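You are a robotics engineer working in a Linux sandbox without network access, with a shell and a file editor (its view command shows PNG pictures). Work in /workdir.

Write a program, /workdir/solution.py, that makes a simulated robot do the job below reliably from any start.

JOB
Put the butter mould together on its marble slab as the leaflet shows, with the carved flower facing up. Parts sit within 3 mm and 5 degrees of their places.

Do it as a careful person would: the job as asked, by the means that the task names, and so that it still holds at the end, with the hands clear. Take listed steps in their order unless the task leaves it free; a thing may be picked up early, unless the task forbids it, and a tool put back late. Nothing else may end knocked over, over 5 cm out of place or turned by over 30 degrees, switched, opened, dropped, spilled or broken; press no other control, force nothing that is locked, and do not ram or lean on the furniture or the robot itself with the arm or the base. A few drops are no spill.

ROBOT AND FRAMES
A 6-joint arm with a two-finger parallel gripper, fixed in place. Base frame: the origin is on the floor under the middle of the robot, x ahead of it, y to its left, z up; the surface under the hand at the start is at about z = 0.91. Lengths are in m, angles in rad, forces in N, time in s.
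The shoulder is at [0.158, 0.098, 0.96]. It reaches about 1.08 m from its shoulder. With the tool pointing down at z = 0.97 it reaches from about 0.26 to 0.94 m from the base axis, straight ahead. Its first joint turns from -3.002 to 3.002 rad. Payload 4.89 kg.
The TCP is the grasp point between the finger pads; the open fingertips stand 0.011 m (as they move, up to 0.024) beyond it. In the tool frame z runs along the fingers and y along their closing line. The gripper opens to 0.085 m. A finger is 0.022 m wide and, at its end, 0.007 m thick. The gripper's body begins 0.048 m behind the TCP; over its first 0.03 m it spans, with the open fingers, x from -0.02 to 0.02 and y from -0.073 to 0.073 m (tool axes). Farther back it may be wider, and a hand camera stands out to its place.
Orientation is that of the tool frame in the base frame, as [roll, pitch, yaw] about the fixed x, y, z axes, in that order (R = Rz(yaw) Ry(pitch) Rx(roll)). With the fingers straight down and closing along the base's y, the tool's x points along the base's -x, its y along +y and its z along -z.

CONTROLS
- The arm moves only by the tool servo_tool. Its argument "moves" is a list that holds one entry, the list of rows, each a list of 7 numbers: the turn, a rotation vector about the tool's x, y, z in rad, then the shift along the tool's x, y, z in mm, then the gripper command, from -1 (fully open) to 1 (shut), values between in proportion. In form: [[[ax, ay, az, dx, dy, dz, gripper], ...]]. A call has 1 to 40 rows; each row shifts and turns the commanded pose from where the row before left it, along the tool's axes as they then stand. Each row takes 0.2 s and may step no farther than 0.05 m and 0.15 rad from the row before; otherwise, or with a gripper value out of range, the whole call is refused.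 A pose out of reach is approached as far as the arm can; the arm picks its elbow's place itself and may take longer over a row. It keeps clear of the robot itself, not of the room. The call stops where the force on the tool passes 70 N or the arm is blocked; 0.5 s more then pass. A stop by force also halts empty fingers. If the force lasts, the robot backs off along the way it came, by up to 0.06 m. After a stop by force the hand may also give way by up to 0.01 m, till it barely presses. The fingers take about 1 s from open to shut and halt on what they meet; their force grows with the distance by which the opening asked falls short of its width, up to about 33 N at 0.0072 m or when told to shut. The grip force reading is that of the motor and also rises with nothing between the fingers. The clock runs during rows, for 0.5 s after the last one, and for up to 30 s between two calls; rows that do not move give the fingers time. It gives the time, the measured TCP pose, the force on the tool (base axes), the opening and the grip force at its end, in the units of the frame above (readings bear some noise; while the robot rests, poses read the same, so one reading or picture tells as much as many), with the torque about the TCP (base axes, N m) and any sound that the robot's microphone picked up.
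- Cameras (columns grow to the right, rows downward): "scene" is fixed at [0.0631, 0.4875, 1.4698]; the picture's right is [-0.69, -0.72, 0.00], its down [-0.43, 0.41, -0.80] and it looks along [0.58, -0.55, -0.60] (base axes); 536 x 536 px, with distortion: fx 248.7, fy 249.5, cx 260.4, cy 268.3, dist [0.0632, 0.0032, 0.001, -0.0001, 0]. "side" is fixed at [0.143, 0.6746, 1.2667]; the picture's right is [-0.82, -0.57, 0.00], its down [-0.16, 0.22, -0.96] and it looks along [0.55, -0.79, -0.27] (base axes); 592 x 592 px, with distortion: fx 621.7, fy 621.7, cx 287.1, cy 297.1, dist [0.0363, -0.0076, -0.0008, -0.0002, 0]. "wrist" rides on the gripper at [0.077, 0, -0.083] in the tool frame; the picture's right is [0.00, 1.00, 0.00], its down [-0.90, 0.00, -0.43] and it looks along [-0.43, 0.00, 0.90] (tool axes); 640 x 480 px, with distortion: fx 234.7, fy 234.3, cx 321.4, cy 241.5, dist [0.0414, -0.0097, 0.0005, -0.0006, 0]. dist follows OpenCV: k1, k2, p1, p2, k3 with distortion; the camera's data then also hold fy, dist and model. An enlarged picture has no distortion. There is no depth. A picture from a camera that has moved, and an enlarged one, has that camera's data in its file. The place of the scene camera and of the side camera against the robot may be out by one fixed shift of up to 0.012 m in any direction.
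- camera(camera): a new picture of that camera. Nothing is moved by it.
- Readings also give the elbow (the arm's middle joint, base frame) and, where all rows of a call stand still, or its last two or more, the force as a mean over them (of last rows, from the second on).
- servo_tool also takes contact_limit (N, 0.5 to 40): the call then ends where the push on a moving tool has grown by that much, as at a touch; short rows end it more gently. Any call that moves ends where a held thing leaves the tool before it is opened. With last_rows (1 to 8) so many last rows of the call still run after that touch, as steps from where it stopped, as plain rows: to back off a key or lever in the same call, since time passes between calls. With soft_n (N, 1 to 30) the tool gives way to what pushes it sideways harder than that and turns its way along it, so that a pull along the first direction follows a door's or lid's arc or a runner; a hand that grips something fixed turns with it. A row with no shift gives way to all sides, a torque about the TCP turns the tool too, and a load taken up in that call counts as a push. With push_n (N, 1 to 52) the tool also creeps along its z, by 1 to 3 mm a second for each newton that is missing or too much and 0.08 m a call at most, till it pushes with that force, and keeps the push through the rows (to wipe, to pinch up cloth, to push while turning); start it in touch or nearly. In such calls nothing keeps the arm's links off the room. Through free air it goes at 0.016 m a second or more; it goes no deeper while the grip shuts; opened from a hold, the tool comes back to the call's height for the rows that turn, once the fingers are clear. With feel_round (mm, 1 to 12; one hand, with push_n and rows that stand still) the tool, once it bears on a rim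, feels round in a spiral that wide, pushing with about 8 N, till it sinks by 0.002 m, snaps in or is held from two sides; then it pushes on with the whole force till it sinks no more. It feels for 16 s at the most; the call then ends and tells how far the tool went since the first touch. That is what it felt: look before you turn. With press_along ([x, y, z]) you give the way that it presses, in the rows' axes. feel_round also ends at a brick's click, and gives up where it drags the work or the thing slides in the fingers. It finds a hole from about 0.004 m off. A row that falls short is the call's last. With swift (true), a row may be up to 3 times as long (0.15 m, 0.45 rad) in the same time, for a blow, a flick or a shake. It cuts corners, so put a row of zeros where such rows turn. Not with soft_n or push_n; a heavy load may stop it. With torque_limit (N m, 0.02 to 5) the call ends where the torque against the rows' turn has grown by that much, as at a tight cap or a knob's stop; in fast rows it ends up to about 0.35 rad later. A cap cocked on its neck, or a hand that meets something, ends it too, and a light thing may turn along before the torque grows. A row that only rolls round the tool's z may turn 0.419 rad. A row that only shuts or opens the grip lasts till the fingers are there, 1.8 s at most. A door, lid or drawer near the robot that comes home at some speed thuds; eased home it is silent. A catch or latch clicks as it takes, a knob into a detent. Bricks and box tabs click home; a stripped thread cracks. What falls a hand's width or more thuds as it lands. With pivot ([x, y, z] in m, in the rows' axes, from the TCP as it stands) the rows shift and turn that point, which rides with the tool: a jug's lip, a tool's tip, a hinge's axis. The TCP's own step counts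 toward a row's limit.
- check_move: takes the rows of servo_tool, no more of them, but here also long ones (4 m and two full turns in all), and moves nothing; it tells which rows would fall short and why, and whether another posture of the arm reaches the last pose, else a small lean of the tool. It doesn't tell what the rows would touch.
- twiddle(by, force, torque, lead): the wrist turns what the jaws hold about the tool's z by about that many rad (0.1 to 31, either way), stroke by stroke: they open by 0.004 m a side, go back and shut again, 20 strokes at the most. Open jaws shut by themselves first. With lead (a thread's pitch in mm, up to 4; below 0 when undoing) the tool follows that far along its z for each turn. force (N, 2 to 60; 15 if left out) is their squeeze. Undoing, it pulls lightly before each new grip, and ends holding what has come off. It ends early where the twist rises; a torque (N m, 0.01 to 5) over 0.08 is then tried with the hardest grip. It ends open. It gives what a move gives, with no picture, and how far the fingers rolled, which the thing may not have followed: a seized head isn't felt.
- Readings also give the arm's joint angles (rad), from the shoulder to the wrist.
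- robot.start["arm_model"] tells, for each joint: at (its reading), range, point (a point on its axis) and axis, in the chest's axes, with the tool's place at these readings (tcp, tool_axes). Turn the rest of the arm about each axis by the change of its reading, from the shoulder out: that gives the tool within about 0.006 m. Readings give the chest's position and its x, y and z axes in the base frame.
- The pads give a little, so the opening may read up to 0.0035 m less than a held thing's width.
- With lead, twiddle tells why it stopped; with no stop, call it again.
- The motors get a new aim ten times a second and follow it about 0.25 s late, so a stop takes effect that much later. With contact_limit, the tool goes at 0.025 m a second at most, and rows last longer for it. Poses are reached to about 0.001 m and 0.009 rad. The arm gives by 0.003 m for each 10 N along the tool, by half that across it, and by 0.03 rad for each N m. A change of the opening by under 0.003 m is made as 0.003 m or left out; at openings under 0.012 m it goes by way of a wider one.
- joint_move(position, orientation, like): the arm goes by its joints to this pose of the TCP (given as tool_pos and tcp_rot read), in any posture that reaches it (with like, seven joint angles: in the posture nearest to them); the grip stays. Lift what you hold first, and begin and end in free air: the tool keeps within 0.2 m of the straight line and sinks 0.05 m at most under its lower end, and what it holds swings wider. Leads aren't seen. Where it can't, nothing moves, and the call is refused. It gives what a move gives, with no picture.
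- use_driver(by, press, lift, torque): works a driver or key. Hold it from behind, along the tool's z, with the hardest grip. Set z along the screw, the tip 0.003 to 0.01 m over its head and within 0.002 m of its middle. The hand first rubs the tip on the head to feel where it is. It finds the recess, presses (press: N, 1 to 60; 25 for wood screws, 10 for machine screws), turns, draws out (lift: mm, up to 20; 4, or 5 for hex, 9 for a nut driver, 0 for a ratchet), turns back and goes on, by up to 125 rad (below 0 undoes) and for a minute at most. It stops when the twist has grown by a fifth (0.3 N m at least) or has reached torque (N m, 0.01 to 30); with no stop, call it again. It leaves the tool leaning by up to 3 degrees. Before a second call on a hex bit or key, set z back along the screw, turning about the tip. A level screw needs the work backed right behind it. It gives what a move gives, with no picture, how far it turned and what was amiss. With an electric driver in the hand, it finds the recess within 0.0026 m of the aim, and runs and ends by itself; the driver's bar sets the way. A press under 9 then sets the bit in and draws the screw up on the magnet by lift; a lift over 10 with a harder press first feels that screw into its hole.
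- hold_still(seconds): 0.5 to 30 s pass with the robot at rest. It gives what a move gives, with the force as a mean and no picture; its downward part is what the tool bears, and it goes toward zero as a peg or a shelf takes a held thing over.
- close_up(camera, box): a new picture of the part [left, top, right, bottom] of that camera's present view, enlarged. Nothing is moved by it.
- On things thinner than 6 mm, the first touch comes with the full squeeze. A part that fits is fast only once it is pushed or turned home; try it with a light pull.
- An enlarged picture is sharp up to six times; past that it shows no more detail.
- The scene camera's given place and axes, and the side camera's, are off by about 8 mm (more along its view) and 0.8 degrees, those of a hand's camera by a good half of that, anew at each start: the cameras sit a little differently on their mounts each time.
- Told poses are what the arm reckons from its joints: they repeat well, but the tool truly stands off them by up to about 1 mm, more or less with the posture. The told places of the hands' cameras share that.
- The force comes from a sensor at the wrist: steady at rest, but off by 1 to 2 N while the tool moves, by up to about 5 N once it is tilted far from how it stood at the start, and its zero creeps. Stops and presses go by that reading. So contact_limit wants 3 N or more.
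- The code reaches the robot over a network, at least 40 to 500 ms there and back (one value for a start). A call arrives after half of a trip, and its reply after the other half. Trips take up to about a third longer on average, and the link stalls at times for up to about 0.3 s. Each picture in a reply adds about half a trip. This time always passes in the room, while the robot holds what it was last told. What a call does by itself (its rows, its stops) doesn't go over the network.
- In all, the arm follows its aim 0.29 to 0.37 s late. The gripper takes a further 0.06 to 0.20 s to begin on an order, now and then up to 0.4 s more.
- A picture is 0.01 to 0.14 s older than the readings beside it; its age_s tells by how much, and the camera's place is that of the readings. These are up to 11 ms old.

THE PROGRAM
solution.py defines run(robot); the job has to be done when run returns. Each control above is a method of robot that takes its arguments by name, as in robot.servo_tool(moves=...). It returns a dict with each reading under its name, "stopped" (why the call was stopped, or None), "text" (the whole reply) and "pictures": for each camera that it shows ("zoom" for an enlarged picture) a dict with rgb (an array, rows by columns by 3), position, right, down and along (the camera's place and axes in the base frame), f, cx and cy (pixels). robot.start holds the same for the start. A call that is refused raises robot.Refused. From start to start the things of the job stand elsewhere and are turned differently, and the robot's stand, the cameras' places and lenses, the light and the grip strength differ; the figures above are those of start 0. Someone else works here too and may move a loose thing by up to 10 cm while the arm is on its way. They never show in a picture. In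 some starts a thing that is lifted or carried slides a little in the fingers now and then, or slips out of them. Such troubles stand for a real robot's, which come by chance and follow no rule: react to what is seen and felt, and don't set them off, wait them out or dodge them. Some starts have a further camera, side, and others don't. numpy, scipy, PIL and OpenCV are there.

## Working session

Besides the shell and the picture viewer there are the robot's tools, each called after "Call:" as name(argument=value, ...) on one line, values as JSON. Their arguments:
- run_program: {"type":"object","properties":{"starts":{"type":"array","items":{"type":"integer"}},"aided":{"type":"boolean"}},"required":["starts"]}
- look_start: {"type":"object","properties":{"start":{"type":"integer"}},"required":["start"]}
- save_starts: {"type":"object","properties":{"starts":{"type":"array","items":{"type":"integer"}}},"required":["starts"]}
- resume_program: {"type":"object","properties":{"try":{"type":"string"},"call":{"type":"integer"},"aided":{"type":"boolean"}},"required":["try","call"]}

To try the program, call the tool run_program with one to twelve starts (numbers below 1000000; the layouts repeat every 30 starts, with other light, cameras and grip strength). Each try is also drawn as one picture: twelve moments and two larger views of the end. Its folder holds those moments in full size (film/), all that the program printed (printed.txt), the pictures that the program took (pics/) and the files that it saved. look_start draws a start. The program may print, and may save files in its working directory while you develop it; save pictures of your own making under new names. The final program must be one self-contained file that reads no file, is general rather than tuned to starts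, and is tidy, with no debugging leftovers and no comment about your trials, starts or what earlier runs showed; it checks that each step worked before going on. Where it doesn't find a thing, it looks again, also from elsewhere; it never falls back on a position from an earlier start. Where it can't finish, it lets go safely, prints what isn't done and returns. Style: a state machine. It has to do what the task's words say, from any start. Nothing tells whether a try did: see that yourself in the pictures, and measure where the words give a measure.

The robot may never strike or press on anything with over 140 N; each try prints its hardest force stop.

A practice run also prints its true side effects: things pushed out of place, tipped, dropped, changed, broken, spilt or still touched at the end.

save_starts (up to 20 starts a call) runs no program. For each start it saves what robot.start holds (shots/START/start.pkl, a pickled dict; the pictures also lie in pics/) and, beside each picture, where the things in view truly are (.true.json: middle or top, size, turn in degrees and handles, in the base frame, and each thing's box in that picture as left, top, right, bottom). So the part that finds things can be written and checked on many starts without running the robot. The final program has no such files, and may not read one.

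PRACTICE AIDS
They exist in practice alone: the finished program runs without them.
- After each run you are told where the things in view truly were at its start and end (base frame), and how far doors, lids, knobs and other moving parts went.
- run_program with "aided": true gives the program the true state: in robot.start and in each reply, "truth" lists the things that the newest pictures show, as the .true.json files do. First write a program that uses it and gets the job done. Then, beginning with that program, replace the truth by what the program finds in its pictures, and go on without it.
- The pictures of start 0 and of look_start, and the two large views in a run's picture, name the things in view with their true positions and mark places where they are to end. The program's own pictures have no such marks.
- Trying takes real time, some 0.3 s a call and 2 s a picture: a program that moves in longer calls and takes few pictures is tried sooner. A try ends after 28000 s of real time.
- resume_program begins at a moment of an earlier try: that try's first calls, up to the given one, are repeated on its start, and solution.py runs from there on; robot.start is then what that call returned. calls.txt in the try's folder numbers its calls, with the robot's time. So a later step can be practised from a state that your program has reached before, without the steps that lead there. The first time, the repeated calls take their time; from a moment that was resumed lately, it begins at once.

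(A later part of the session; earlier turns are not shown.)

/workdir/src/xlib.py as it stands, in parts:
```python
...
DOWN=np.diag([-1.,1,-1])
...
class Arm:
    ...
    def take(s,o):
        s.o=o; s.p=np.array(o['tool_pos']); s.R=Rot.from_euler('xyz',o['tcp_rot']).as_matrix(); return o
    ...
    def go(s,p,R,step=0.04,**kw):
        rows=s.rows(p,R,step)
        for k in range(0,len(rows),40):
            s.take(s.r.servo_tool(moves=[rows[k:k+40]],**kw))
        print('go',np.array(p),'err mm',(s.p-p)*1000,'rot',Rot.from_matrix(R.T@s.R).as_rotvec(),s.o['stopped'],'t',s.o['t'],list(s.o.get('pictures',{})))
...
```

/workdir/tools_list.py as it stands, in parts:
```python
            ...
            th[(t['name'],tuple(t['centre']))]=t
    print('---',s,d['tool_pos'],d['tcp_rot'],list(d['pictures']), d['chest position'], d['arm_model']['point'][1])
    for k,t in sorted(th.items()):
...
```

View /workdir/v/a.png

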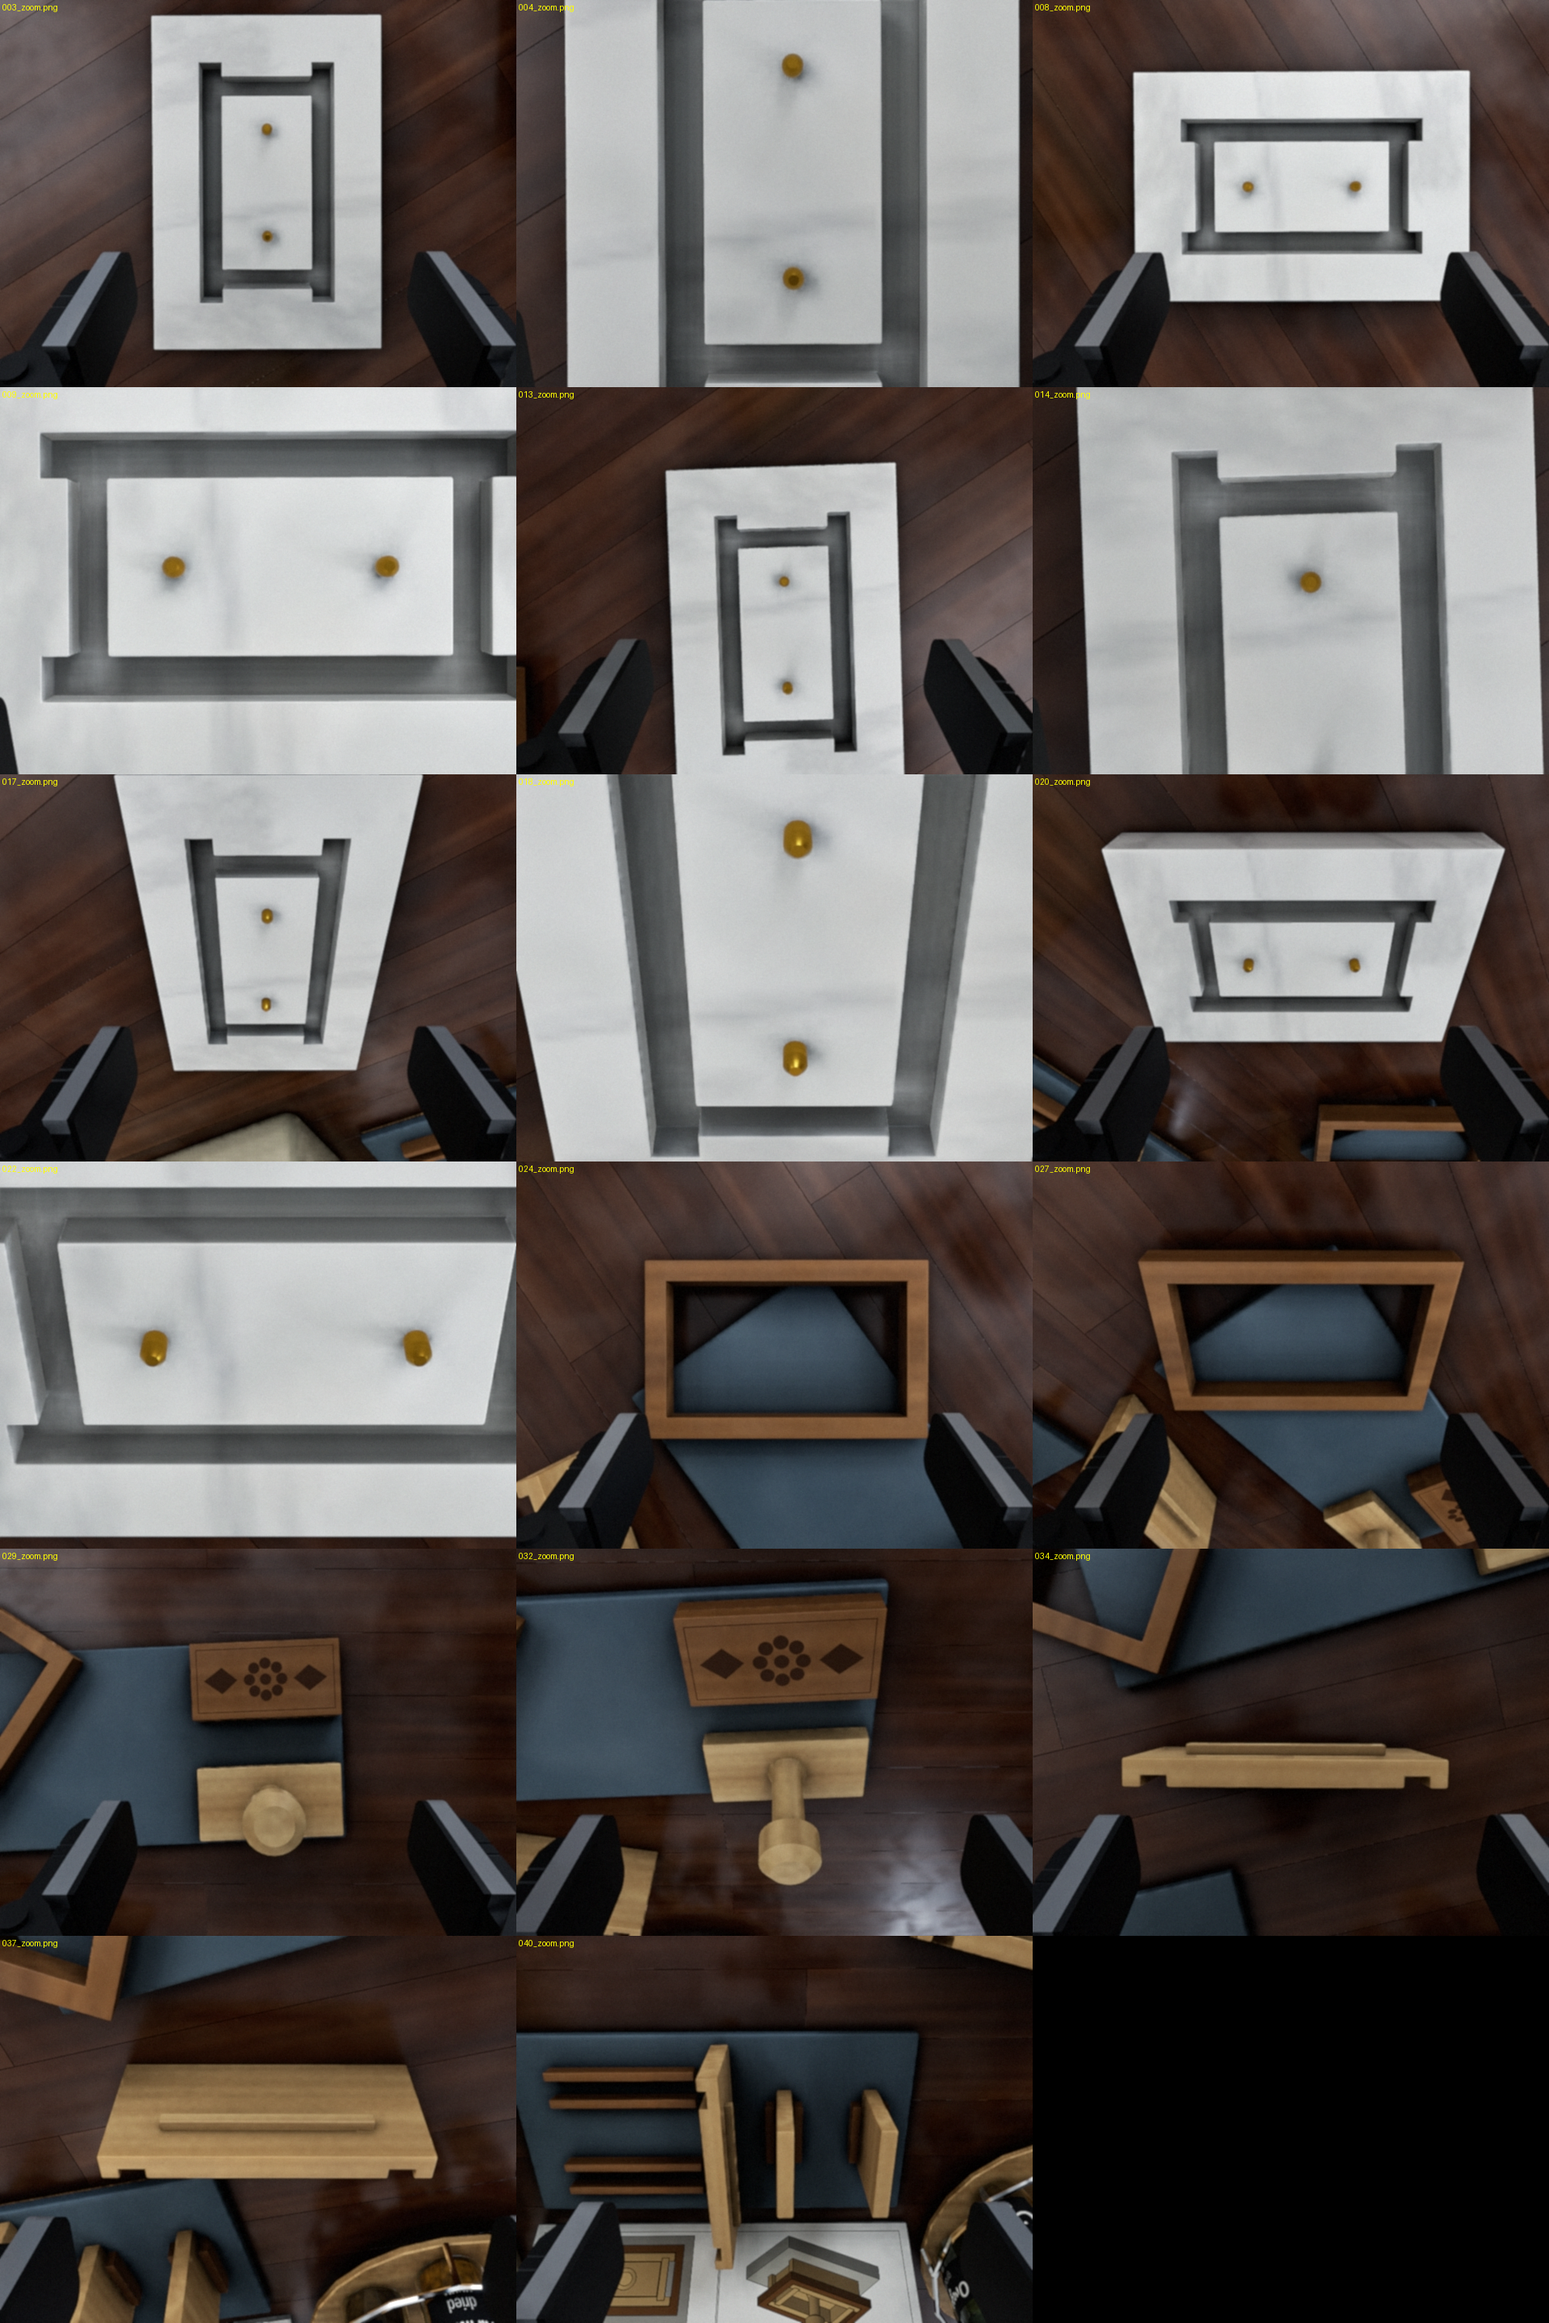

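```bash
cd /workdir; cat > src/vis0.py <<'E'
import numpy as np, cv2, pickle
from scipy.spatial.transform import Rotation as Rot
from scipy.optimize import least_squares
np.set_printoptions(precision=3,suppress=True,linewidth=200)
def rv(v): return Rot.from_rotvec(v).as_matrix()
def pose(p=(0,0,0),R=None):
    T=np.eye(4);T[:3,3]=p
    if R is not None:T[:3,:3]=R
    return T
def twist(x): return pose(x[:3],rv(x[3:6]))
def untwist(T): return np.r_[T[:3,3],Rot.from_matrix(T[:3,:3]).as_rotvec()]
inv=np.linalg.inv
def apply(T,P): return P@T[:3,:3].T+T[:3,3]
class Shape:
    def __init__(s,boxes,step=2.0):
        b=np.array(boxes,float).reshape(-1,3,2); s.lo=b.min(2)/1000; s.hi=b.max(2)/1000
        P=[];D=[];A=[];B=[]
        I=np.eye(3)
        for lo,hi in zip(s.lo,s.hi):
            for a in range(3):
                u,v=(a+1)%3,(a+2)%3
                n=max(1,int(round((hi[a]-lo[a])*1000/step)))
                for su in(-1,1):
                    for sv in(-1,1):
                        p=np.zeros((n,3));p[:,a]=lo[a]+(np.arange(n)+.5)/n*(hi[a]-lo[a])
                        p[:,u]=hi[u] if su>0 else lo[u];p[:,v]=hi[v] if sv>0 else lo[v]
                        n1,n2=I[u]*su,I[v]*sv;e=1e-5
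                        ok=~(s.inside(p+e*(n1-n2))|s.inside(p+e*(n2-n1))|s.inside(p+e*(n1+n2)))
                        k=ok.sum();P.append(p[ok]);D+=[I[a]]*k;A+=[n1]*k;B+=[n2]*k
        s.P=np.vstack(P);s.D=np.array(D);s.A=np.array(A);s.B=np.array(B)
    def inside(s,p): return ((p[:,None]>s.lo)&(p[:,None]<s.hi)).all(2).any(1)
    def hides(s,p,eye):
        d=eye-p;d=np.where(np.abs(d)<1e-12,1e-12,d)
        t0=(s.lo-p[:,None])/d[:,None];t1=(s.hi-p[:,None])/d[:,None]
        a=np.minimum(t0,t1).max(2);b=np.maximum(t0,t1).min(2)
        return ((a<b)&(b>0)&(a<1)).any(1)
class View:
    def __init__(s,pic):
        s.rgb=pic['rgb'];s.f=np.array([pic['f'],pic.get('fy',pic['f'])]);s.c=np.array([pic['cx'],pic['cy']])
        s.dist=pic.get('dist',np.zeros(5))
        R=np.c_[pic['right'],pic['down'],pic['along']];u,_,vt=np.linalg.svd(R)
        s.told=pose(pic['position'],u@vt)
        s.img=cv2.GaussianBlur(s.rgb.astype(np.float32),(0,0),0.7)
    def proj(s,Pc):
        x=Pc[:,:2]/Pc[:,2:];r2=(x**2).sum(1,keepdims=True);k1,k2,p1,p2,_=s.dist
        xy=x[:,:1]*x[:,1:]
        x=x*(1+k1*r2+k2*r2**2)+np.c_[2*p1*xy+p2*(r2+2*x[:,:1]**2),p1*(r2+2*x[:,1:]**2)+2*p2*xy]
        return x*s.f+s.c
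def edges(view,shape,T,reach,minc=4,sil=False):
    eye=inv(T)[:3,3]
    ok=~shape.hides(shape.P+1e-4*(shape.A+shape.B),eye)
    if sil:
        ok&=((eye-shape.P)*shape.A).sum(1)*((eye-shape.P)*shape.B).sum(1)<0
    idx=np.nonzero(ok)[0]
    uv=view.proj(apply(T,shape.P[idx]));t=view.proj(apply(T,shape.P[idx]+1e-4*shape.D[idx]))-uv
    t/=np.linalg.norm(t,axis=1,keepdims=True);n=np.c_[-t[:,1],t[:,0]]
    o=view.proj(apply(T,shape.P[idx]+1e-4*(shape.A+shape.B)[idx]))-uv
    n*=np.where((o*n).sum(1)<0,-1,1)[:,None]
    h,w=view.rgb.shape[:2]
    ok=(uv>reach+3).all(1)&(uv<np.array([w,h])-reach-4).all(1)
    idx,uv,t,n=idx[ok],uv[ok],t[ok],n[ok]
    s=np.arange(-reach-1,reach+1.01,.5)
    prof=0
    for k in(-2,0,2):
        m=(uv[:,None]+n[:,None]*s[None,:,None]+t[:,None]*k).astype(np.float32)
        prof=prof+cv2.remap(view.img,m[...,0],m[...,1],cv2.INTER_LINEAR)/3
    g=np.linalg.norm(prof[:,2:]-prof[:,:-2],axis=2);s=s[1:-1]
    j=np.argmax(g[:,1:-1]*np.exp(-.5*(s[1:-1]/reach)**2),1)+1;r=np.arange(len(j))
    a,b,c=g[r,j-1],g[r,j],g[r,j+1]
    ok=(b>=a)&(b>=c)&(b>minc)
    d=s[j]+.25*(a-c)/np.minimum(a-2*b+c,-1e-6)
    return idx[ok],(uv+n*d[:,None])[ok],n[ok],b[ok]
def fit(view,shape,T,reaches=(14,8,4,3,3),**k):
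    for reach in reaches:
        idx,q,n,g=edges(view,shape,T,reach,**k)
        f=lambda x:((view.proj(apply(T@twist(x),shape.P[idx]))-q)*n).sum(1)*np.sqrt(np.minimum(g,30)/30)
        r=least_squares(f,np.zeros(6),loss='cauchy',f_scale=reach/8,x_scale=[1e-3]*3+[1e-2]*3)
        T=T@twist(r.x)
    return T,(idx,q,n,g)
def draw(view,shape,T,scale=2,img=None):
    if img is None: img=cv2.resize(view.rgb,None,fx=scale,fy=scale,interpolation=cv2.INTER_CUBIC)
    ok=~shape.hides(shape.P+1e-4*(shape.A+shape.B),inv(T)[:3,3])
    for u in view.proj(apply(T,shape.P[ok])): cv2.circle(img,tuple(np.round(((u+.5)*scale-.5)*16).astype(int)),14,(0,255,0),-1,cv2.LINE_AA,4)
    return img
def report(view,shape,T,data):
    idx,q,n,g=data
    uv=view.proj(apply(T,shape.P[idx]));res=((q-uv)*n).sum(1)
    key=np.c_[np.round(shape.P[idx]*(1-shape.D[idx])*1000,2),shape.A[idx]+shape.B[idx]]
    for k in np.unique(key,axis=0):
        m=(key==k).all(1)
        if m.sum()<3: continue
        i=idx[m];sa=((view.proj(apply(T,shape.P[i]+1e-3*shape.A[i]))-uv[m])*n[m]).sum(1).mean();sb=((view.proj(apply(T,shape.P[i]+1e-3*shape.B[i]))-uv[m])*n[m]).sum(1).mean()
        print(k[:3],'A',shape.A[i[0]],'B',shape.B[i[0]],'n',m.sum(),'px %.2f sd %.2f g %.0f | mm alongA %.2f alongB %.2f'%(np.median(res[m]),res[m].std(),g[m].mean(),np.median(res[m])/sa,np.median(res[m])/sb))
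def mirror(b,axes):
    out=[list(b)]
    for a in axes:
        out+= [o[:2*a]+[-o[2*a],-o[2*a+1]]+o[2*a+2:] for o in out]
    return out
E
cat > t1.py <<'E'
import sys; sys.path.insert(0,'src')
from vis0 import *
sh=pickle.load(open('runs/004_start0/shots.pkl','rb'))
def slab(gx=68.4,gy=37.9,ix=49.5,iy=25.3,sx=60.5,d=8):
    return Shape([[-95,95,-65,65,-26,-d],[-ix,ix,-iy,iy,-d,0]]+mirror([-95,95,gy,65,-d,0],[1])+mirror([gx,95,-gy,gy,-d,0],[0])+mirror([sx,gx,-iy,iy,-d,0],[0]))
S=slab()
W=pose([0.599,-0.151,0.936],rv([0,0,np.radians(-32)]))
for i,s in enumerate(sh):
    if s['name']!='slab':continue
    v=View(s['pic']);T=inv(v.told)@W
    T,data=fit(v,S,T,(30,20,14,8,4,3,3))
    print(i,v.f,v.c,untwist(inv(W)@v.told@T)*1000,len(data[0]), untwist(inv(pose(s['p'],s['R']))@v.told)*1000)
    if i in(1,4,9,11): report(v,S,T,data)
    cv2.imwrite(f'v/f{i}.png',draw(v,S,T)[...,::-1])
E
python3 t1.py
```

```text
0 [234.7 234.3] [321.4 241.5] [-6.976  2.678  4.168 -3.291 10.756  3.206] 613 [  76.739   -1.499  -83.049 -350.931 -348.081 1541.458]
1 [473.4 473.4] [322.2 243.1] [-6.848  2.837  3.523 -3.874 10.811  3.268] 630 [  76.767   -1.637  -83.035 -351.347 -348.226 1541.231]
[-95.   0.   0.] A [0. 0. 1.] B [-1. -0. -0.] n 57 px -0.11 sd 0.12 g 92 | mm alongA -0.10 alongB -0.05
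[-68.4  -0.    0. ] A [0. 0. 1.] B [1. 0. 0.] n 10 px 0.46 sd 0.08 g 77 | mm alongA -0.61 alongB 0.21
[-60.5 -25.3  -0. ] A [1. 0. 0.] B [-0. -1. -0.] n 4 px 0.26 sd 0.16 g 27 | mm alongA 0.39 alongB 0.13
[-60.5   0.    0. ] A [0. 0. 1.] B [1. 0. 0.] n 24 px 0.35 sd 0.10 g 69 | mm alongA -0.53 alongB 0.16
[-60.5  25.3  -0. ] A [1. 0. 0.] B [0. 1. 0.] n 3 px -0.07 sd 0.15 g 28 | mm alongA -0.08 alongB -0.03
[-49.5  -0.    0. ] A [0. 0. 1.] B [-1. -0. -0.] n 22 px -0.28 sd 0.12 g 76 | mm alongA -0.51 alongB -0.13
[ -0. -65.   0.] A [-0. -1. -0.] B [0. 0. 1.] n 87 px 0.09 sd 0.12 g 90 | mm alongA 0.04 alongB 0.14
[  0.  -37.9   0. ] A [0. 1. 0.] B [0. 0. 1.] n 50 px -1.19 sd 0.23 g 59 | mm alongA -0.55 alongB 3.48
[ -0.  -25.3   0. ] A [-0. -1. -0.] B [0. 0. 1.] n 48 px 0.66 sd 0.09 g 71 | mm alongA 0.30 alongB 3.10
[-0.  25.3  0. ] A [0. 1. 0.] B [0. 0. 1.] n 54 px 0.52 sd 0.20 g 79 | mm alongA 0.24 alongB 1.75
[-0.  37.9  0. ] A [-0. -1. -0.] B [0. 0. 1.] n 54 px -0.68 sd 0.21 g 54 | mm alongA -0.31 alongB 1.60
[-0. 65.  0.] A [0. 1. 0.] B [0. 0. 1.] n 95 px 0.07 sd 0.07 g 93 | mm alongA 0.03 alongB 0.10
[49.5 -0.   0. ] A [0. 0. 1.] B [1. 0. 0.] n 21 px -0.33 sd 0.31 g 74 | mm alongA -0.75 alongB -0.15
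[ 60.5 -25.3  -0. ] A [-1. -0. -0.] B [-0. -1. -0.] n 4 px 0.42 sd 0.11 g 37 | mm alongA 0.54 alongB 0.21
[60.5 -0.   0. ] A [0. 0. 1.] B [-1. -0. -0.] n 25 px 0.38 sd 0.08 g 48 | mm alongA -0.68 alongB 0.17
[60.5 25.3 -0. ] A [-1. -0. -0.] B [0. 1. 0.] n 3 px -0.06 sd 0.13 g 46 | mm alongA -0.06 alongB -0.03
[68.4 -0.   0. ] A [0. 0. 1.] B [-1. -0. -0.] n 10 px 0.53 sd 0.14 g 52 | mm alongA -0.84 alongB 0.25
[95.  0.  0.] A [0. 0. 1.] B [1. 0. 0.] n 58 px -0.08 sd 0.13 g 87 | mm alongA -0.09 alongB -0.04Traceback (most recent call last):
  File "/workdir/t1.py", line 11, in <module>
    T,data=fit(v,S,T,(30,20,14,8,4,3,3))
           ~~~^^^^^^^^^^^^^^^^^^^^^^^^^^
  File "/workdir/src/vis0.py", line 75, in fit
    idx,q,n,g=edges(view,shape,T,reach,**k)
              ~~~~~^^^^^^^^^^^^^^^^^^^^^^^^
  File "/workdir/src/vis0.py", line 66, in edges
    prof=prof+cv2.remap(view.img,m[...,0],m[...,1],cv2.INTER_LINEAR)/3
              ~~~~~~~~~^^^^^^^^^^^^^^^^^^^^^^^^^^^^^^^^^^^^^^^^^^^^^
cv2.error: OpenCV(4.12.0) /io/opencv/modules/imgproc/src/imgwarp.cpp:1703: error: (-215:Assertion failed) !_map1.empty() in function 'remap'
```

```bash
cd /workdir; cat > t1.py <<'E'
import sys; sys.path.insert(0,'src')
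from vis0 import *
sh=pickle.load(open('runs/004_start0/shots.pkl','rb'))
def slab(gx=68.4,gy=38.3,ix=49.5,iy=25.5,sx=60.5,d=8):
    return Shape([[-95,95,-65,65,-26,-d],[-ix,ix,-iy,iy,-d,0]]+mirror([-95,95,gy,65,-d,0],[1])+mirror([gx,95,-gy,gy,-d,0],[0])+mirror([sx,gx,-iy,iy,-d,0],[0]))
S=slab()
W=pose([0.599,-0.151,0.936],rv([0,0,np.radians(-32)]))
X=None;res=[]
for i,s in enumerate(sh):
    if s['name']!='slab':continue
    v=View(s['pic'])
    if i in(0,1):
        T,data=fit(v,S,inv(v.told)@W,(30,20,14,8,4,3,3));X=inv(v.told)@W@inv(T)
    elif v.f[0]>800:
        T,data=fit(v,S,T,(8,4,3,3))
    else:
        T,data=fit(v,S,inv(v.told@X)@W,(20,14,8,4,3,3))
    res.append((v,T,data,s))
    print(i,v.f,v.c,untwist(inv(W)@v.told@T)*1000,len(data[0]), untwist(inv(pose(s['p'],s['R']))@v.told)*1000)
    if i in(2,5,10,12): report(v,S,T,data)
    cv2.imwrite(f'v/f{i}.png',draw(v,S,T)[...,::-1])
use=[r for r in res if 400<r[0].f[0]<500]
for mode in('cam','tool'):
    M=pose([0.077,0,-0.083],np.c_[[0,1,0],[-0.9028,0,-0.43],[-0.43,0,0.9028]])
    told=lambda r:r[0].told if mode=='cam' else pose(r[3]['p'],r[3]['R'])@M
    def f(x): return np.concatenate([untwist(inv(W@twist(x[6:]))@told(r)@twist(x[:6])@r[1])*np.array([1,1,1,.15,.15,.15])*1000 for r in use])
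    r=least_squares(f,np.zeros(12));print(mode,r.x*1000);print(r.fun.reshape(-1,6))
E
python3 t1.py
```

```text
0 [234.7 234.3] [321.4 241.5] [-6.966  2.681  4.151 -3.626 10.867  3.267] 591 [  76.739   -1.499  -83.049 -350.931 -348.081 1541.458]
1 [473.4 473.4] [322.2 243.1] [-6.87   2.785  3.507 -2.233 10.087  3.374] 646 [  76.767   -1.637  -83.035 -351.347 -348.226 1541.231]
2 [939.9 939.9] [325.3 245.9] [-6.825  2.856  3.114 -3.245 10.873  3.265] 284 [  76.767   -1.637  -83.035 -351.279 -348.331 1541.165]
[ -0. -65.   0.] A [-0. -1. -0.] B [0. 0. 1.] n 52 px -0.07 sd 0.11 g 85 | mm alongA -0.02 alongB -0.06
[  0.  -38.3   0. ] A [0. 1. 0.] B [0. 0. 1.] n 29 px -1.45 sd 0.15 g 40 | mm alongA -0.34 alongB 2.12
[ -0.  -25.5   0. ] A [-0. -1. -0.] B [0. 0. 1.] n 48 px 0.07 sd 0.13 g 62 | mm alongA 0.02 alongB 0.15
[ 0.  25.5  0. ] A [0. 1. 0.] B [0. 0. 1.] n 44 px 0.03 sd 0.14 g 64 | mm alongA 0.01 alongB 0.05
[ 0.  38.3  0. ] A [-0. -1. -0.] B [0. 0. 1.] n 48 px -1.10 sd 0.06 g 46 | mm alongA -0.25 alongB 1.30
[-0. 65.  0.] A [0. 1. 0.] B [0. 0. 1.] n 32 px -0.15 sd 0.11 g 83 | mm alongA -0.03 alongB -0.11
[49.5  0.   0. ] A [0. 0. 1.] B [1. 0. 0.] n 23 px -0.04 sd 0.18 g 66 | mm alongA -0.05 alongB -0.01
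[ 60.5 -25.5  -0. ] A [-1. -0. -0.] B [-0. -1. -0.] n 3 px -0.93 sd 0.04 g 35 | mm alongA -0.60 alongB -0.23
[60.5 25.5 -0. ] A [-1. -0. -0.] B [0. 1. 0.] n 4 px -0.72 sd 0.13 g 39 | mm alongA -0.37 alongB -0.19
3 [234.7 234.3] [321.4 241.5] [ -4.31   -6.673   4.147 -13.528  -1.42    3.438] 567 [  77.675   -0.081  -83.164 -348.73  -348.581 1545.327]
4 [473.4 473.4] [322.2 243.1] [ -4.647  -6.585   3.5   -11.684  -3.656   3.383] 612 [  77.632   -0.08   -83.074 -348.883 -348.427 1545.771]
5 [939.9 939.9] [325.3 245.9] [ -4.373  -6.437   3.392 -13.625  13.916   3.344] 313 [  77.632   -0.08   -83.074 -348.889 -348.423 1545.797]
[-60.5  -0.    0. ] A [0. 0. 1.] B [1. 0. 0.] n 24 px 0.03 sd 0.13 g 57 | mm alongA -0.03 alongB 0.01
[-60.5  25.5  -0. ] A [1. 0. 0.] B [0. 1. 0.] n 3 px -0.65 sd 0.03 g 35 | mm alongA -0.44 alongB -0.16
[-49.5   0.    0. ] A [0. 0. 1.] B [-1. -0. -0.] n 26 px -0.34 sd 0.10 g 72 | mm alongA -0.33 alongB -0.08
[ -0.  -38.3   0. ] A [0. 1. 0.] B [0. 0. 1.] n 47 px -0.98 sd 0.48 g 51 | mm alongA -0.22 alongB 1.18
[  0.  -25.5   0. ] A [-0. -1. -0.] B [0. 0. 1.] n 50 px 0.09 sd 0.35 g 62 | mm alongA 0.02 alongB 0.15
[-0.  25.5  0. ] A [0. 1. 0.] B [0. 0. 1.] n 48 px -0.10 sd 0.23 g 77 | mm alongA -0.02 alongB -0.22
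[-0.  38.3  0. ] A [-0. -1. -0.] B [0. 0. 1.] n 57 px -0.65 sd 0.38 g 43 | mm alongA -0.15 alongB 0.91
[49.5 -0.   0. ] A [0. 0. 1.] B [1. 0. 0.] n 15 px -1.16 sd 0.07 g 65 | mm alongA -1.19 alongB -0.27
[ 60.5 -25.5  -0. ] A [-1. -0. -0.] B [-0. -1. -0.] n 3 px -0.29 sd 0.13 g 36 | mm alongA -0.16 alongB -0.08
[60.5  0.   0. ] A [0. 0. 1.] B [-1. -0. -0.] n 22 px 0.25 sd 0.12 g 42 | mm alongA -0.21 alongB 0.06
[60.5 25.5 -0. ] A [-1. -0. -0.] B [0. 1. 0.] n 4 px -0.49 sd 0.03 g 51 | mm alongA -0.32 alongB -0.12
[68.4  0.   0. ] A [0. 0. 1.] B [-1. -0. -0.] n 12 px 0.01 sd 0.08 g 41 | mm alongA -0.01 alongB 0.00
6 [234.7 234.3] [321.4 241.5] [  4.847  -4.279   3.499  -0.748 -14.177   1.722] 615 [  77.253    0.549  -83.041 -350.333 -348.682 1543.795]
7 [473.4 473.4] [322.2 243.1] [  4.639  -4.491   2.963  -0.8   -12.568   1.861] 579 [  77.253    0.549  -83.041 -350.504 -348.608 1544.126]
8 [939.9 939.9] [325.3 245.9] [  4.582  -4.56    2.56   -0.651 -11.399   1.736] 295 [  77.253    0.549  -83.041 -350.543 -348.647 1544.12 ]
9 [473.4 473.4] [322.2 243.1] [-6.461  2.604 -0.326 -5.25  11.757  0.857] 603 [  76.927   -0.695  -83.052 -347.699 -349.796 1540.833]
10 [1173.8 1173.8] [326.8 247.3] [-6.68   2.723  0.246 -0.492 19.576  3.445] 229 [  76.808   -0.727  -82.929 -347.602 -349.668 1540.451]
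[  0. -65.   0.] A [-0. -1. -0.] B [0. 0. 1.] n 22 px -0.15 sd 0.38 g 96 | mm alongA -0.03 alongB -0.09
[ -0.  -38.3   0. ] A [0. 1. 0.] B [0. 0. 1.] n 35 px -0.75 sd 0.76 g 40 | mm alongA -0.14 alongB 0.69
[  0.  -25.5   0. ] A [-0. -1. -0.] B [0. 0. 1.] n 39 px -0.34 sd 0.48 g 59 | mm alongA -0.06 alongB -0.50
[ 0.  25.5  0. ] A [0. 1. 0.] B [0. 0. 1.] n 35 px -0.98 sd 0.13 g 63 | mm alongA -0.19 alongB -1.14
[ 0.  38.3  0. ] A [-0. -1. -0.] B [0. 0. 1.] n 50 px -0.12 sd 0.12 g 36 | mm alongA -0.02 alongB 0.09
[49.5 -0.   0. ] A [0. 0. 1.] B [1. 0. 0.] n 22 px 0.18 sd 0.24 g 81 | mm alongA 0.05 alongB 0.05
[ 60.5 -25.5  -0. ] A [-1. -0. -0.] B [-0. -1. -0.] n 3 px 0.35 sd 0.16 g 29 | mm alongA 0.62 alongB 0.08
[60.5  0.   0. ] A [0. 0. 1.] B [-1. -0. -0.] n 21 px -0.31 sd 0.27 g 41 | mm alongA -0.09 alongB 0.10
11 [473.4 473.4] [322.2 243.1] [ -4.454  -5.929  -0.932 -11.845  -1.928   2.184] 709 [  77.392    0.123  -82.942 -346.233 -349.731 1543.981]
12 [1173.8 1173.8] [326.8 247.3] [ -4.399  -5.808  -1.075 -12.075  -2.011   1.251] 338 [  77.392    0.123  -82.942 -346.189 -349.779 1544.443]
[-49.5  -0.    0. ] A [0. 0. 1.] B [-1. -0. -0.] n 22 px -0.06 sd 0.08 g 69 | mm alongA -0.04 alongB -0.01
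[ -0.  -38.3   0. ] A [0. 1. 0.] B [0. 0. 1.] n 53 px -0.89 sd 0.08 g 71 | mm alongA -0.16 alongB -0.33
[ -0.  -25.5   0. ] A [-0. -1. -0.] B [0. 0. 1.] n 46 px -0.21 sd 0.12 g 49 | mm alongA -0.04 alongB 0.08
[ 0.  25.5  0. ] A [0. 1. 0.] B [0. 0. 1.] n 39 px -0.13 sd 0.13 g 63 | mm alongA -0.03 alongB -0.04
[ 0.  38.3  0. ] A [-0. -1. -0.] B [0. 0. 1.] n 64 px -0.47 sd 0.11 g 53 | mm alongA -0.13 alongB 0.14
[-0. 65.  0.] A [0. 1. 0.] B [0. 0. 1.] n 61 px -0.12 sd 0.06 g 88 | mm alongA -0.04 alongB -0.04
[ 49.5 -25.5  -0. ] A [1. 0. 0.] B [-0. -1. -0.] n 3 px -1.67 sd 1.62 g 14 | mm alongA -0.31 alongB -0.69
[49.5 -0.   0. ] A [0. 0. 1.] B [1. 0. 0.] n 17 px -1.13 sd 0.06 g 64 | mm alongA -0.84 alongB -0.21
[ 60.5 -25.5  -0. ] A [-1. -0. -0.] B [-0. -1. -0.] n 3 px -1.47 sd 0.26 g 8 | mm alongA -0.29 alongB 0.51
[60.5  0.   0. ] A [0. 0. 1.] B [-1. -0. -0.] n 24 px -0.03 sd 0.17 g 31 | mm alongA 0.02 alongB -0.01
[60.5 25.5 -0. ] A [-1. -0. -0.] B [0. 1. 0.] n 4 px -0.62 sd 0.05 g 36 | mm alongA -0.13 alongB -0.35
cam [ -3.803   3.464   0.977 -11.166   1.566   2.489  -1.08   -0.7     2.262  -1.284  -0.629   0.433]
[[ 0.106  0.027  0.219  0.09  -0.069  0.072]
 [-0.104  0.006  0.237  0.117 -0.221  0.076]
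 [-0.07  -0.071  0.107 -0.113 -0.107 -0.148]
 [ 0.004 -0.139  0.014 -0.185  0.183 -0.101]
 [ 0.065  0.177 -0.577  0.091  0.214  0.101]]
tool [ -4.253   3.613   0.717 -11.638   2.721  -1.139  -1.231   0.046   2.506  -1.046  -0.192   5.17 ]
[[-0.077  0.228  0.309 -0.1    0.036 -0.19 ]
 [ 0.086  0.052 -0.075  0.165 -0.053  0.389]
 [-0.092 -0.068 -0.031 -0.201 -0.274 -0.022]
 [ 0.074 -0.204  0.025 -0.119  0.092 -0.422]
 [ 0.009 -0.009 -0.228  0.254  0.199  0.245]]
```

```bash
cd /workdir; cat > t2.py <<'E'
import sys; sys.path.insert(0,'src')
from vis0 import *
sh=pickle.load(open('runs/004_start0/shots.pkl','rb'))
X=twist(np.array([-3.803,3.464,0.977,-11.166,1.566,2.489])/1000)
Z=lambda a:rv([0,0,np.radians(a)])
collar=Shape(mirror([-81,81,39,51,-8,8],[1])+mirror([69,81,-39,39,-8,8],[0]))
block=Shape([[-49,49,-25,25,-9,9]])
wall=Shape([[-68,68,-1,6,-33,33],[-49.5,49.5,-6,-1,-33,33]]+mirror([60.5,68,-6,-1,-33,33],[0])+[[-45,45,6,11,10,14]])
short=Shape([[-30.5,30.5,-5,5,-33,33]])
press=Shape([[-48.5,48.5,-24.5,24.5,0,12]])
jobs=[('collar',collar,pose([0.629,0.083,0.928],Z(-33))),('block',block,pose([0.604,0.298,0.929],Z(-87))),('block',press,pose([0.686,0.301,0.92],Z(-87))),('wall',wall,pose([0.782,0.1335,0.943],Z(76)))]
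ims=[]
for name,S,W in jobs:
  for i,s in enumerate(sh):
    if s['name']!=name:continue
    v=View(s['pic']);C=v.told@X
    T,data=fit(v,S,inv(C)@W,(10,6,4,3,3))
    print(i,name,untwist(inv(W)@C@T)*1000,len(data[0]))
    if name=='wall':report(v,S,T,data)
    if name!='block':ims.append(draw(v,S,T)[160:900])
    if name=='collar' and i==13:report(v,S,T,data)
cv2.imwrite('v/a.png',np.vstack(ims[2:])[...,::-1])
E
python3 t2.py
```

```text
13 collar [-0.62  -0.63   0.198 -1.231 -1.972 -3.187] 615
[-81.   0.   8.] A [0. 0. 1.] B [-1. -0. -0.] n 48 px 0.09 sd 0.18 g 41 | mm alongA 0.10 alongB 0.04
[-69.  -0.  -8.] A [-0. -0. -1.] B [1. 0. 0.] n 22 px -0.37 sd 0.33 g 6 | mm alongA -0.58 alongB -0.18
[-69.   0.   8.] A [0. 0. 1.] B [1. 0. 0.] n 34 px 0.40 sd 0.06 g 44 | mm alongA -0.54 alongB 0.18
[  0. -51.   8.] A [-0. -1. -0.] B [0. 0. 1.] n 72 px 0.01 sd 0.12 g 37 | mm alongA 0.00 alongB 0.01
[  0. -39.  -8.] A [0. 1. 0.] B [-0. -0. -1.] n 57 px -0.37 sd 0.16 g 9 | mm alongA -0.18 alongB -1.04
[ -0. -39.   8.] A [0. 1. 0.] B [0. 0. 1.] n 63 px 0.09 sd 0.13 g 40 | mm alongA 0.04 alongB -0.21
[-0. 39. -8.] A [-0. -1. -0.] B [-0. -0. -1.] n 68 px 0.02 sd 0.08 g 10 | mm alongA 0.01 alongB 0.05
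[ 0. 39.  8.] A [-0. -1. -0.] B [0. 0. 1.] n 65 px 0.31 sd 0.09 g 35 | mm alongA 0.15 alongB -0.87
[ 0. 51.  8.] A [0. 1. 0.] B [0. 0. 1.] n 76 px 0.35 sd 0.13 g 38 | mm alongA 0.16 alongB 0.72
[69. -0. -8.] A [-0. -0. -1.] B [-1. -0. -0.] n 32 px -0.10 sd 0.13 g 20 | mm alongA -0.18 alongB -0.05
[69. -0.  8.] A [0. 0. 1.] B [-1. -0. -0.] n 38 px 0.42 sd 0.15 g 23 | mm alongA -0.66 alongB 0.19
[81.  0.  8.] A [0. 0. 1.] B [1. 0. 0.] n 40 px 0.06 sd 0.64 g 35 | mm alongA 0.08 alongB 0.03
14 collar [-0.575 -0.399 -0.349 -4.456 -2.465 -3.884] 614
15 block [  1.36   -1.816  -0.202 -58.821   3.787  -9.324] 174
16 block [  1.351  -0.537  -0.098  12.715  -3.68  -11.167] 200
15 block [ 0.796 -1.128  0.604 54.874  1.791 -8.185] 159
16 block [  0.988  -0.636  -0.247   7.911  -2.327 -10.102] 160
17 wall [-1.108 -0.544 -0.03   3.007 -0.005  1.912] 264
[-68.   0.  33.] A [0. 0. 1.] B [-1. -0. -0.] n 5 px -0.11 sd 0.16 g 50 | mm alongA -0.10 alongB -0.04
[-68.   6.  -0.] A [-1. -0. -0.] B [0. 1. 0.] n 32 px -0.11 sd 0.09 g 53 | mm alongA -0.15 alongB -0.04
[-60.5  -6.    0. ] A [1. 0. 0.] B [-0. -1. -0.] n 10 px -1.09 sd 0.61 g 20 | mm alongA -0.87 alongB -0.45
[-0. -6. 33.] A [-0. -1. -0.] B [0. 0. 1.] n 55 px 0.13 sd 0.23 g 51 | mm alongA 0.04 alongB 0.27
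[-0. -1. 33.] A [-0. -1. -0.] B [0. 0. 1.] n 7 px 0.28 sd 0.10 g 56 | mm alongA 0.09 alongB 0.71
[ -0.   6. -33.] A [0. 1. 0.] B [-0. -0. -1.] n 11 px -0.12 sd 0.25 g 33 | mm alongA -0.05 alongB -0.73
[ 0.  6. 33.] A [0. 1. 0.] B [0. 0. 1.] n 28 px 0.42 sd 1.04 g 15 | mm alongA 0.14 alongB -1.45
[-0. 11. 10.] A [0. 1. 0.] B [-0. -0. -1.] n 38 px 0.52 sd 0.13 g 65 | mm alongA 0.19 alongB 3.05
[-0. 11. 14.] A [0. 1. 0.] B [0. 0. 1.] n 28 px 1.12 sd 0.14 g 66 | mm alongA 0.41 alongB -6.30
[60.5 -6.   0. ] A [-1. -0. -0.] B [-0. -1. -0.] n 6 px -0.49 sd 0.26 g 19 | mm alongA -0.39 alongB -0.20
[68.  0. 33.] A [0. 0. 1.] B [1. 0. 0.] n 5 px -0.13 sd 0.12 g 52 | mm alongA -0.13 alongB -0.05
[68.  6.  0.] A [1. 0. 0.] B [0. 1. 0.] n 26 px -0.21 sd 0.10 g 51 | mm alongA -0.29 alongB -0.08
18 wall [-1.16  -1.061 -0.313 -4.023  3.977 -0.48 ] 273
[-68.   0.  33.] A [0. 0. 1.] B [-1. -0. -0.] n 3 px 0.25 sd 0.10 g 55 | mm alongA 0.21 alongB 0.08
[-68.   6.  -0.] A [-1. -0. -0.] B [0. 1. 0.] n 30 px -0.06 sd 0.11 g 36 | mm alongA -0.02 alongB -0.05
[-0. -6. 33.] A [-0. -1. -0.] B [0. 0. 1.] n 48 px 0.28 sd 0.16 g 62 | mm alongA 0.13 alongB 0.13
[-0. -1. 33.] A [-0. -1. -0.] B [0. 0. 1.] n 10 px 0.18 sd 0.10 g 65 | mm alongA 0.08 alongB 0.09
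[ -0.   6. -33.] A [0. 1. 0.] B [-0. -0. -1.] n 63 px 0.02 sd 0.17 g 40 | mm alongA 0.01 alongB 0.02
[-0.  6. 33.] A [0. 1. 0.] B [0. 0. 1.] n 66 px 1.01 sd 0.07 g 16 | mm alongA 0.44 alongB -0.48
[60.5 -6.   0. ] A [-1. -0. -0.] B [-0. -1. -0.] n 3 px -0.50 sd 0.04 g 33 | mm alongA -0.17 alongB -0.46
[68. -0. 33.] A [0. 0. 1.] B [1. 0. 0.] n 6 px 0.18 sd 0.13 g 64 | mm alongA 0.15 alongB 0.06
[68.  6. -0.] A [1. 0. 0.] B [0. 1. 0.] n 31 px -0.11 sd 0.13 g 48 | mm alongA -0.04 alongB -0.09
```

View /workdir/v/a.png

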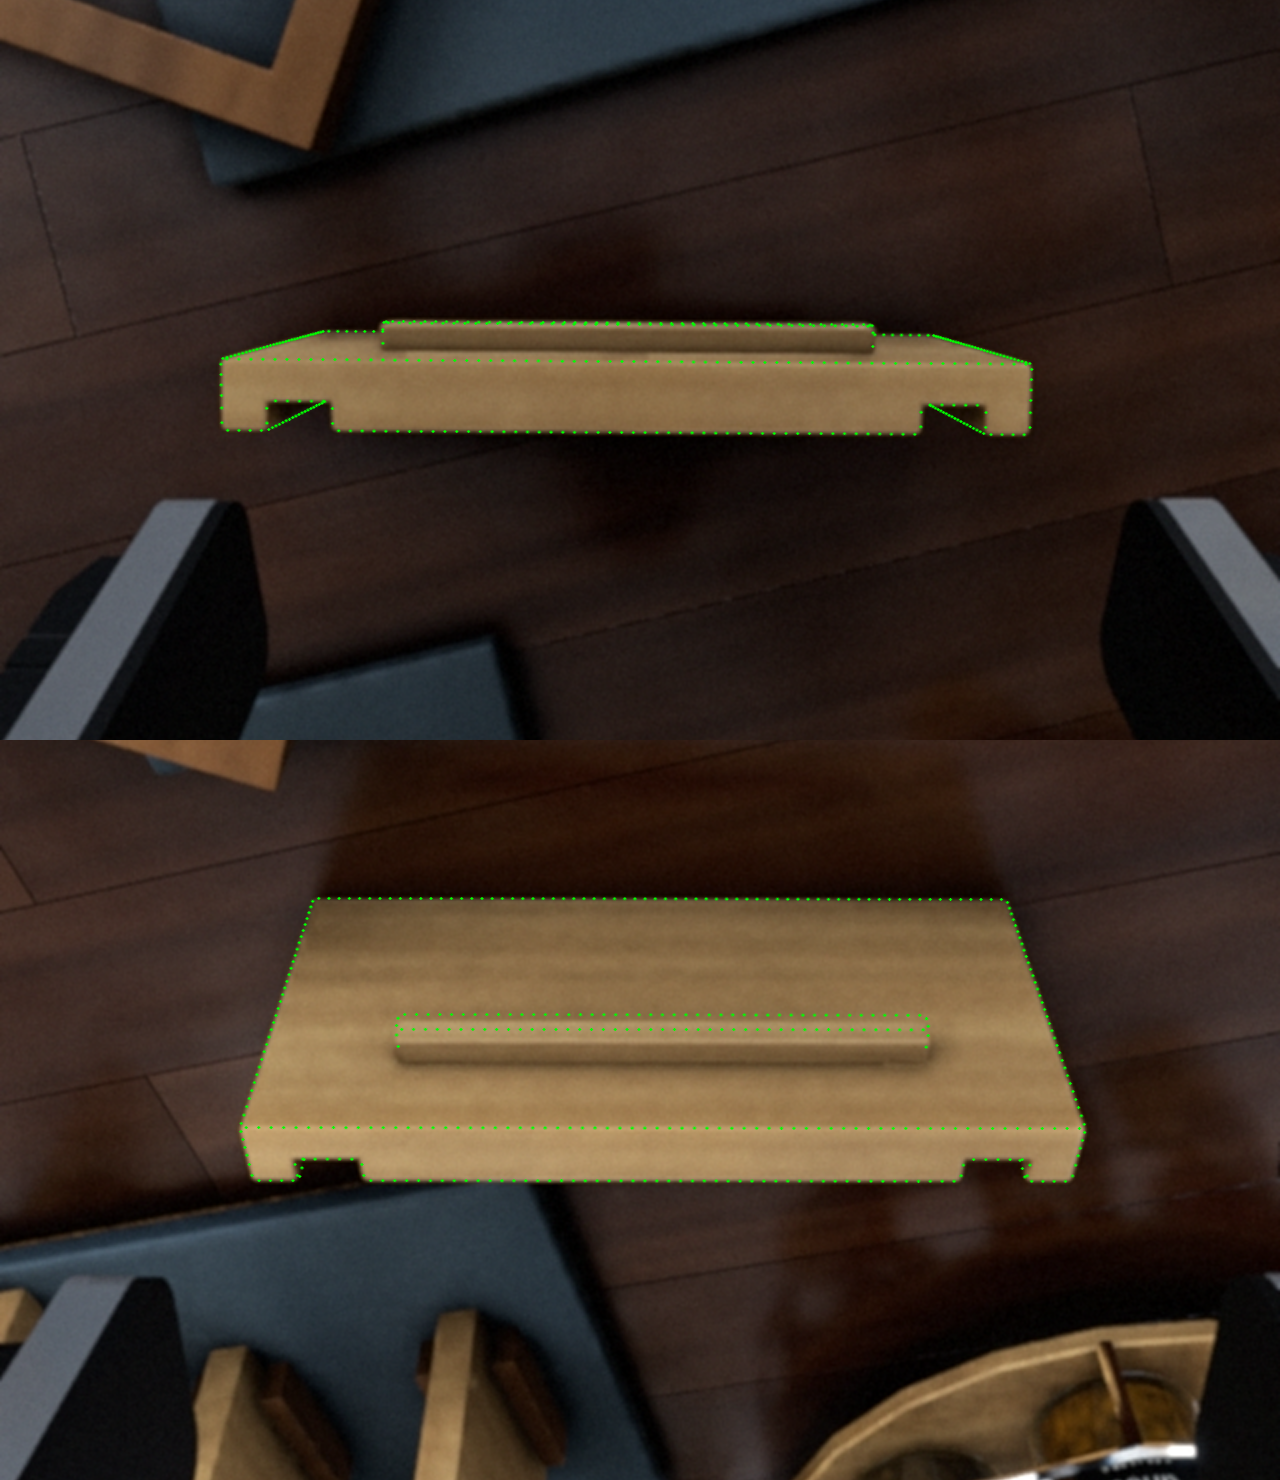

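```bash
cd /workdir; cat src/xlib.py > solution.py; cat >> solution.py <<'E'
def campose(a):
    w=a.r.camera(camera='wrist')['pictures']['wrist']
    T=np.eye(4);u,_,vt=np.linalg.svd(np.c_[w['right'],w['down'],w['along']]);T[:3,:3]=u@vt;T[:3,3]=w['position']
    M=np.eye(4);s,c=0.4302,np.sqrt(1-0.4302**2);M[:3,:3]=np.c_[[0,1,0],[-c,0,-s],[-s,0,c]];M[:3,3]=[0.077,0,-0.0831]
    return T@np.linalg.inv(M)
def tw(T): return np.r_[Rot.from_matrix(T[:3,:3]).as_rotvec()*1000,T[:3,3]*1000]
def run(robot):
    np.set_printoptions(precision=2)
    a=Arm(robot)
    a.go([0.6,-0.15,1.05],DOWN)
    T=campose(a)
    def step(rows,**kw):
        nonlocal T
        a.take(robot.servo_tool(moves=[[list(map(float,r))+[-1] for r in rows]],**kw))
        T2=campose(a);P=np.eye(4);P[:3,:3]=a.R;P[:3,3]=a.p
        print(len(rows),np.sum(rows,0),'->',tw(np.linalg.inv(T)@T2),'| reading-cam',tw(np.linalg.inv(T2)@P),a.o['t'],a.o['wrist_force']);T=T2
    z=[0]*6
    step([z]);step([z]);step([z,z,z])
    for d in(.2,.2,.5,1,-.2,-.5,-1): step([[0,0,0,d,0,0],z])
    for d in(.2,.5,-.2,-.5): step([[0,0,0,0,d,0],z])
    for d in(.002,.002,.005,-.002,-.005): step([[0,0,d,0,0,0],z])
    for d in(.002,.005,-.002,-.005): step([[d,0,0,0,0,0],z])
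    step([[0,0,0,0,0,30]]);step([z]);step([[0,0,0,0,0,-30],z,z]);step([z])
    step([[0,0,0.1,40,0,0],z,z]);step([[0,0,-0.1,-40,0,0],z,z])
    step([[0,0,0,0,0,30]],contact_limit=4)
    print(a.o)
    print(robot.check_move(moves=[[[0,0,0,-500,0,0,-1]]]))
    print(robot.hold_still(seconds=0.5))
E
```

```text
(no output)
```

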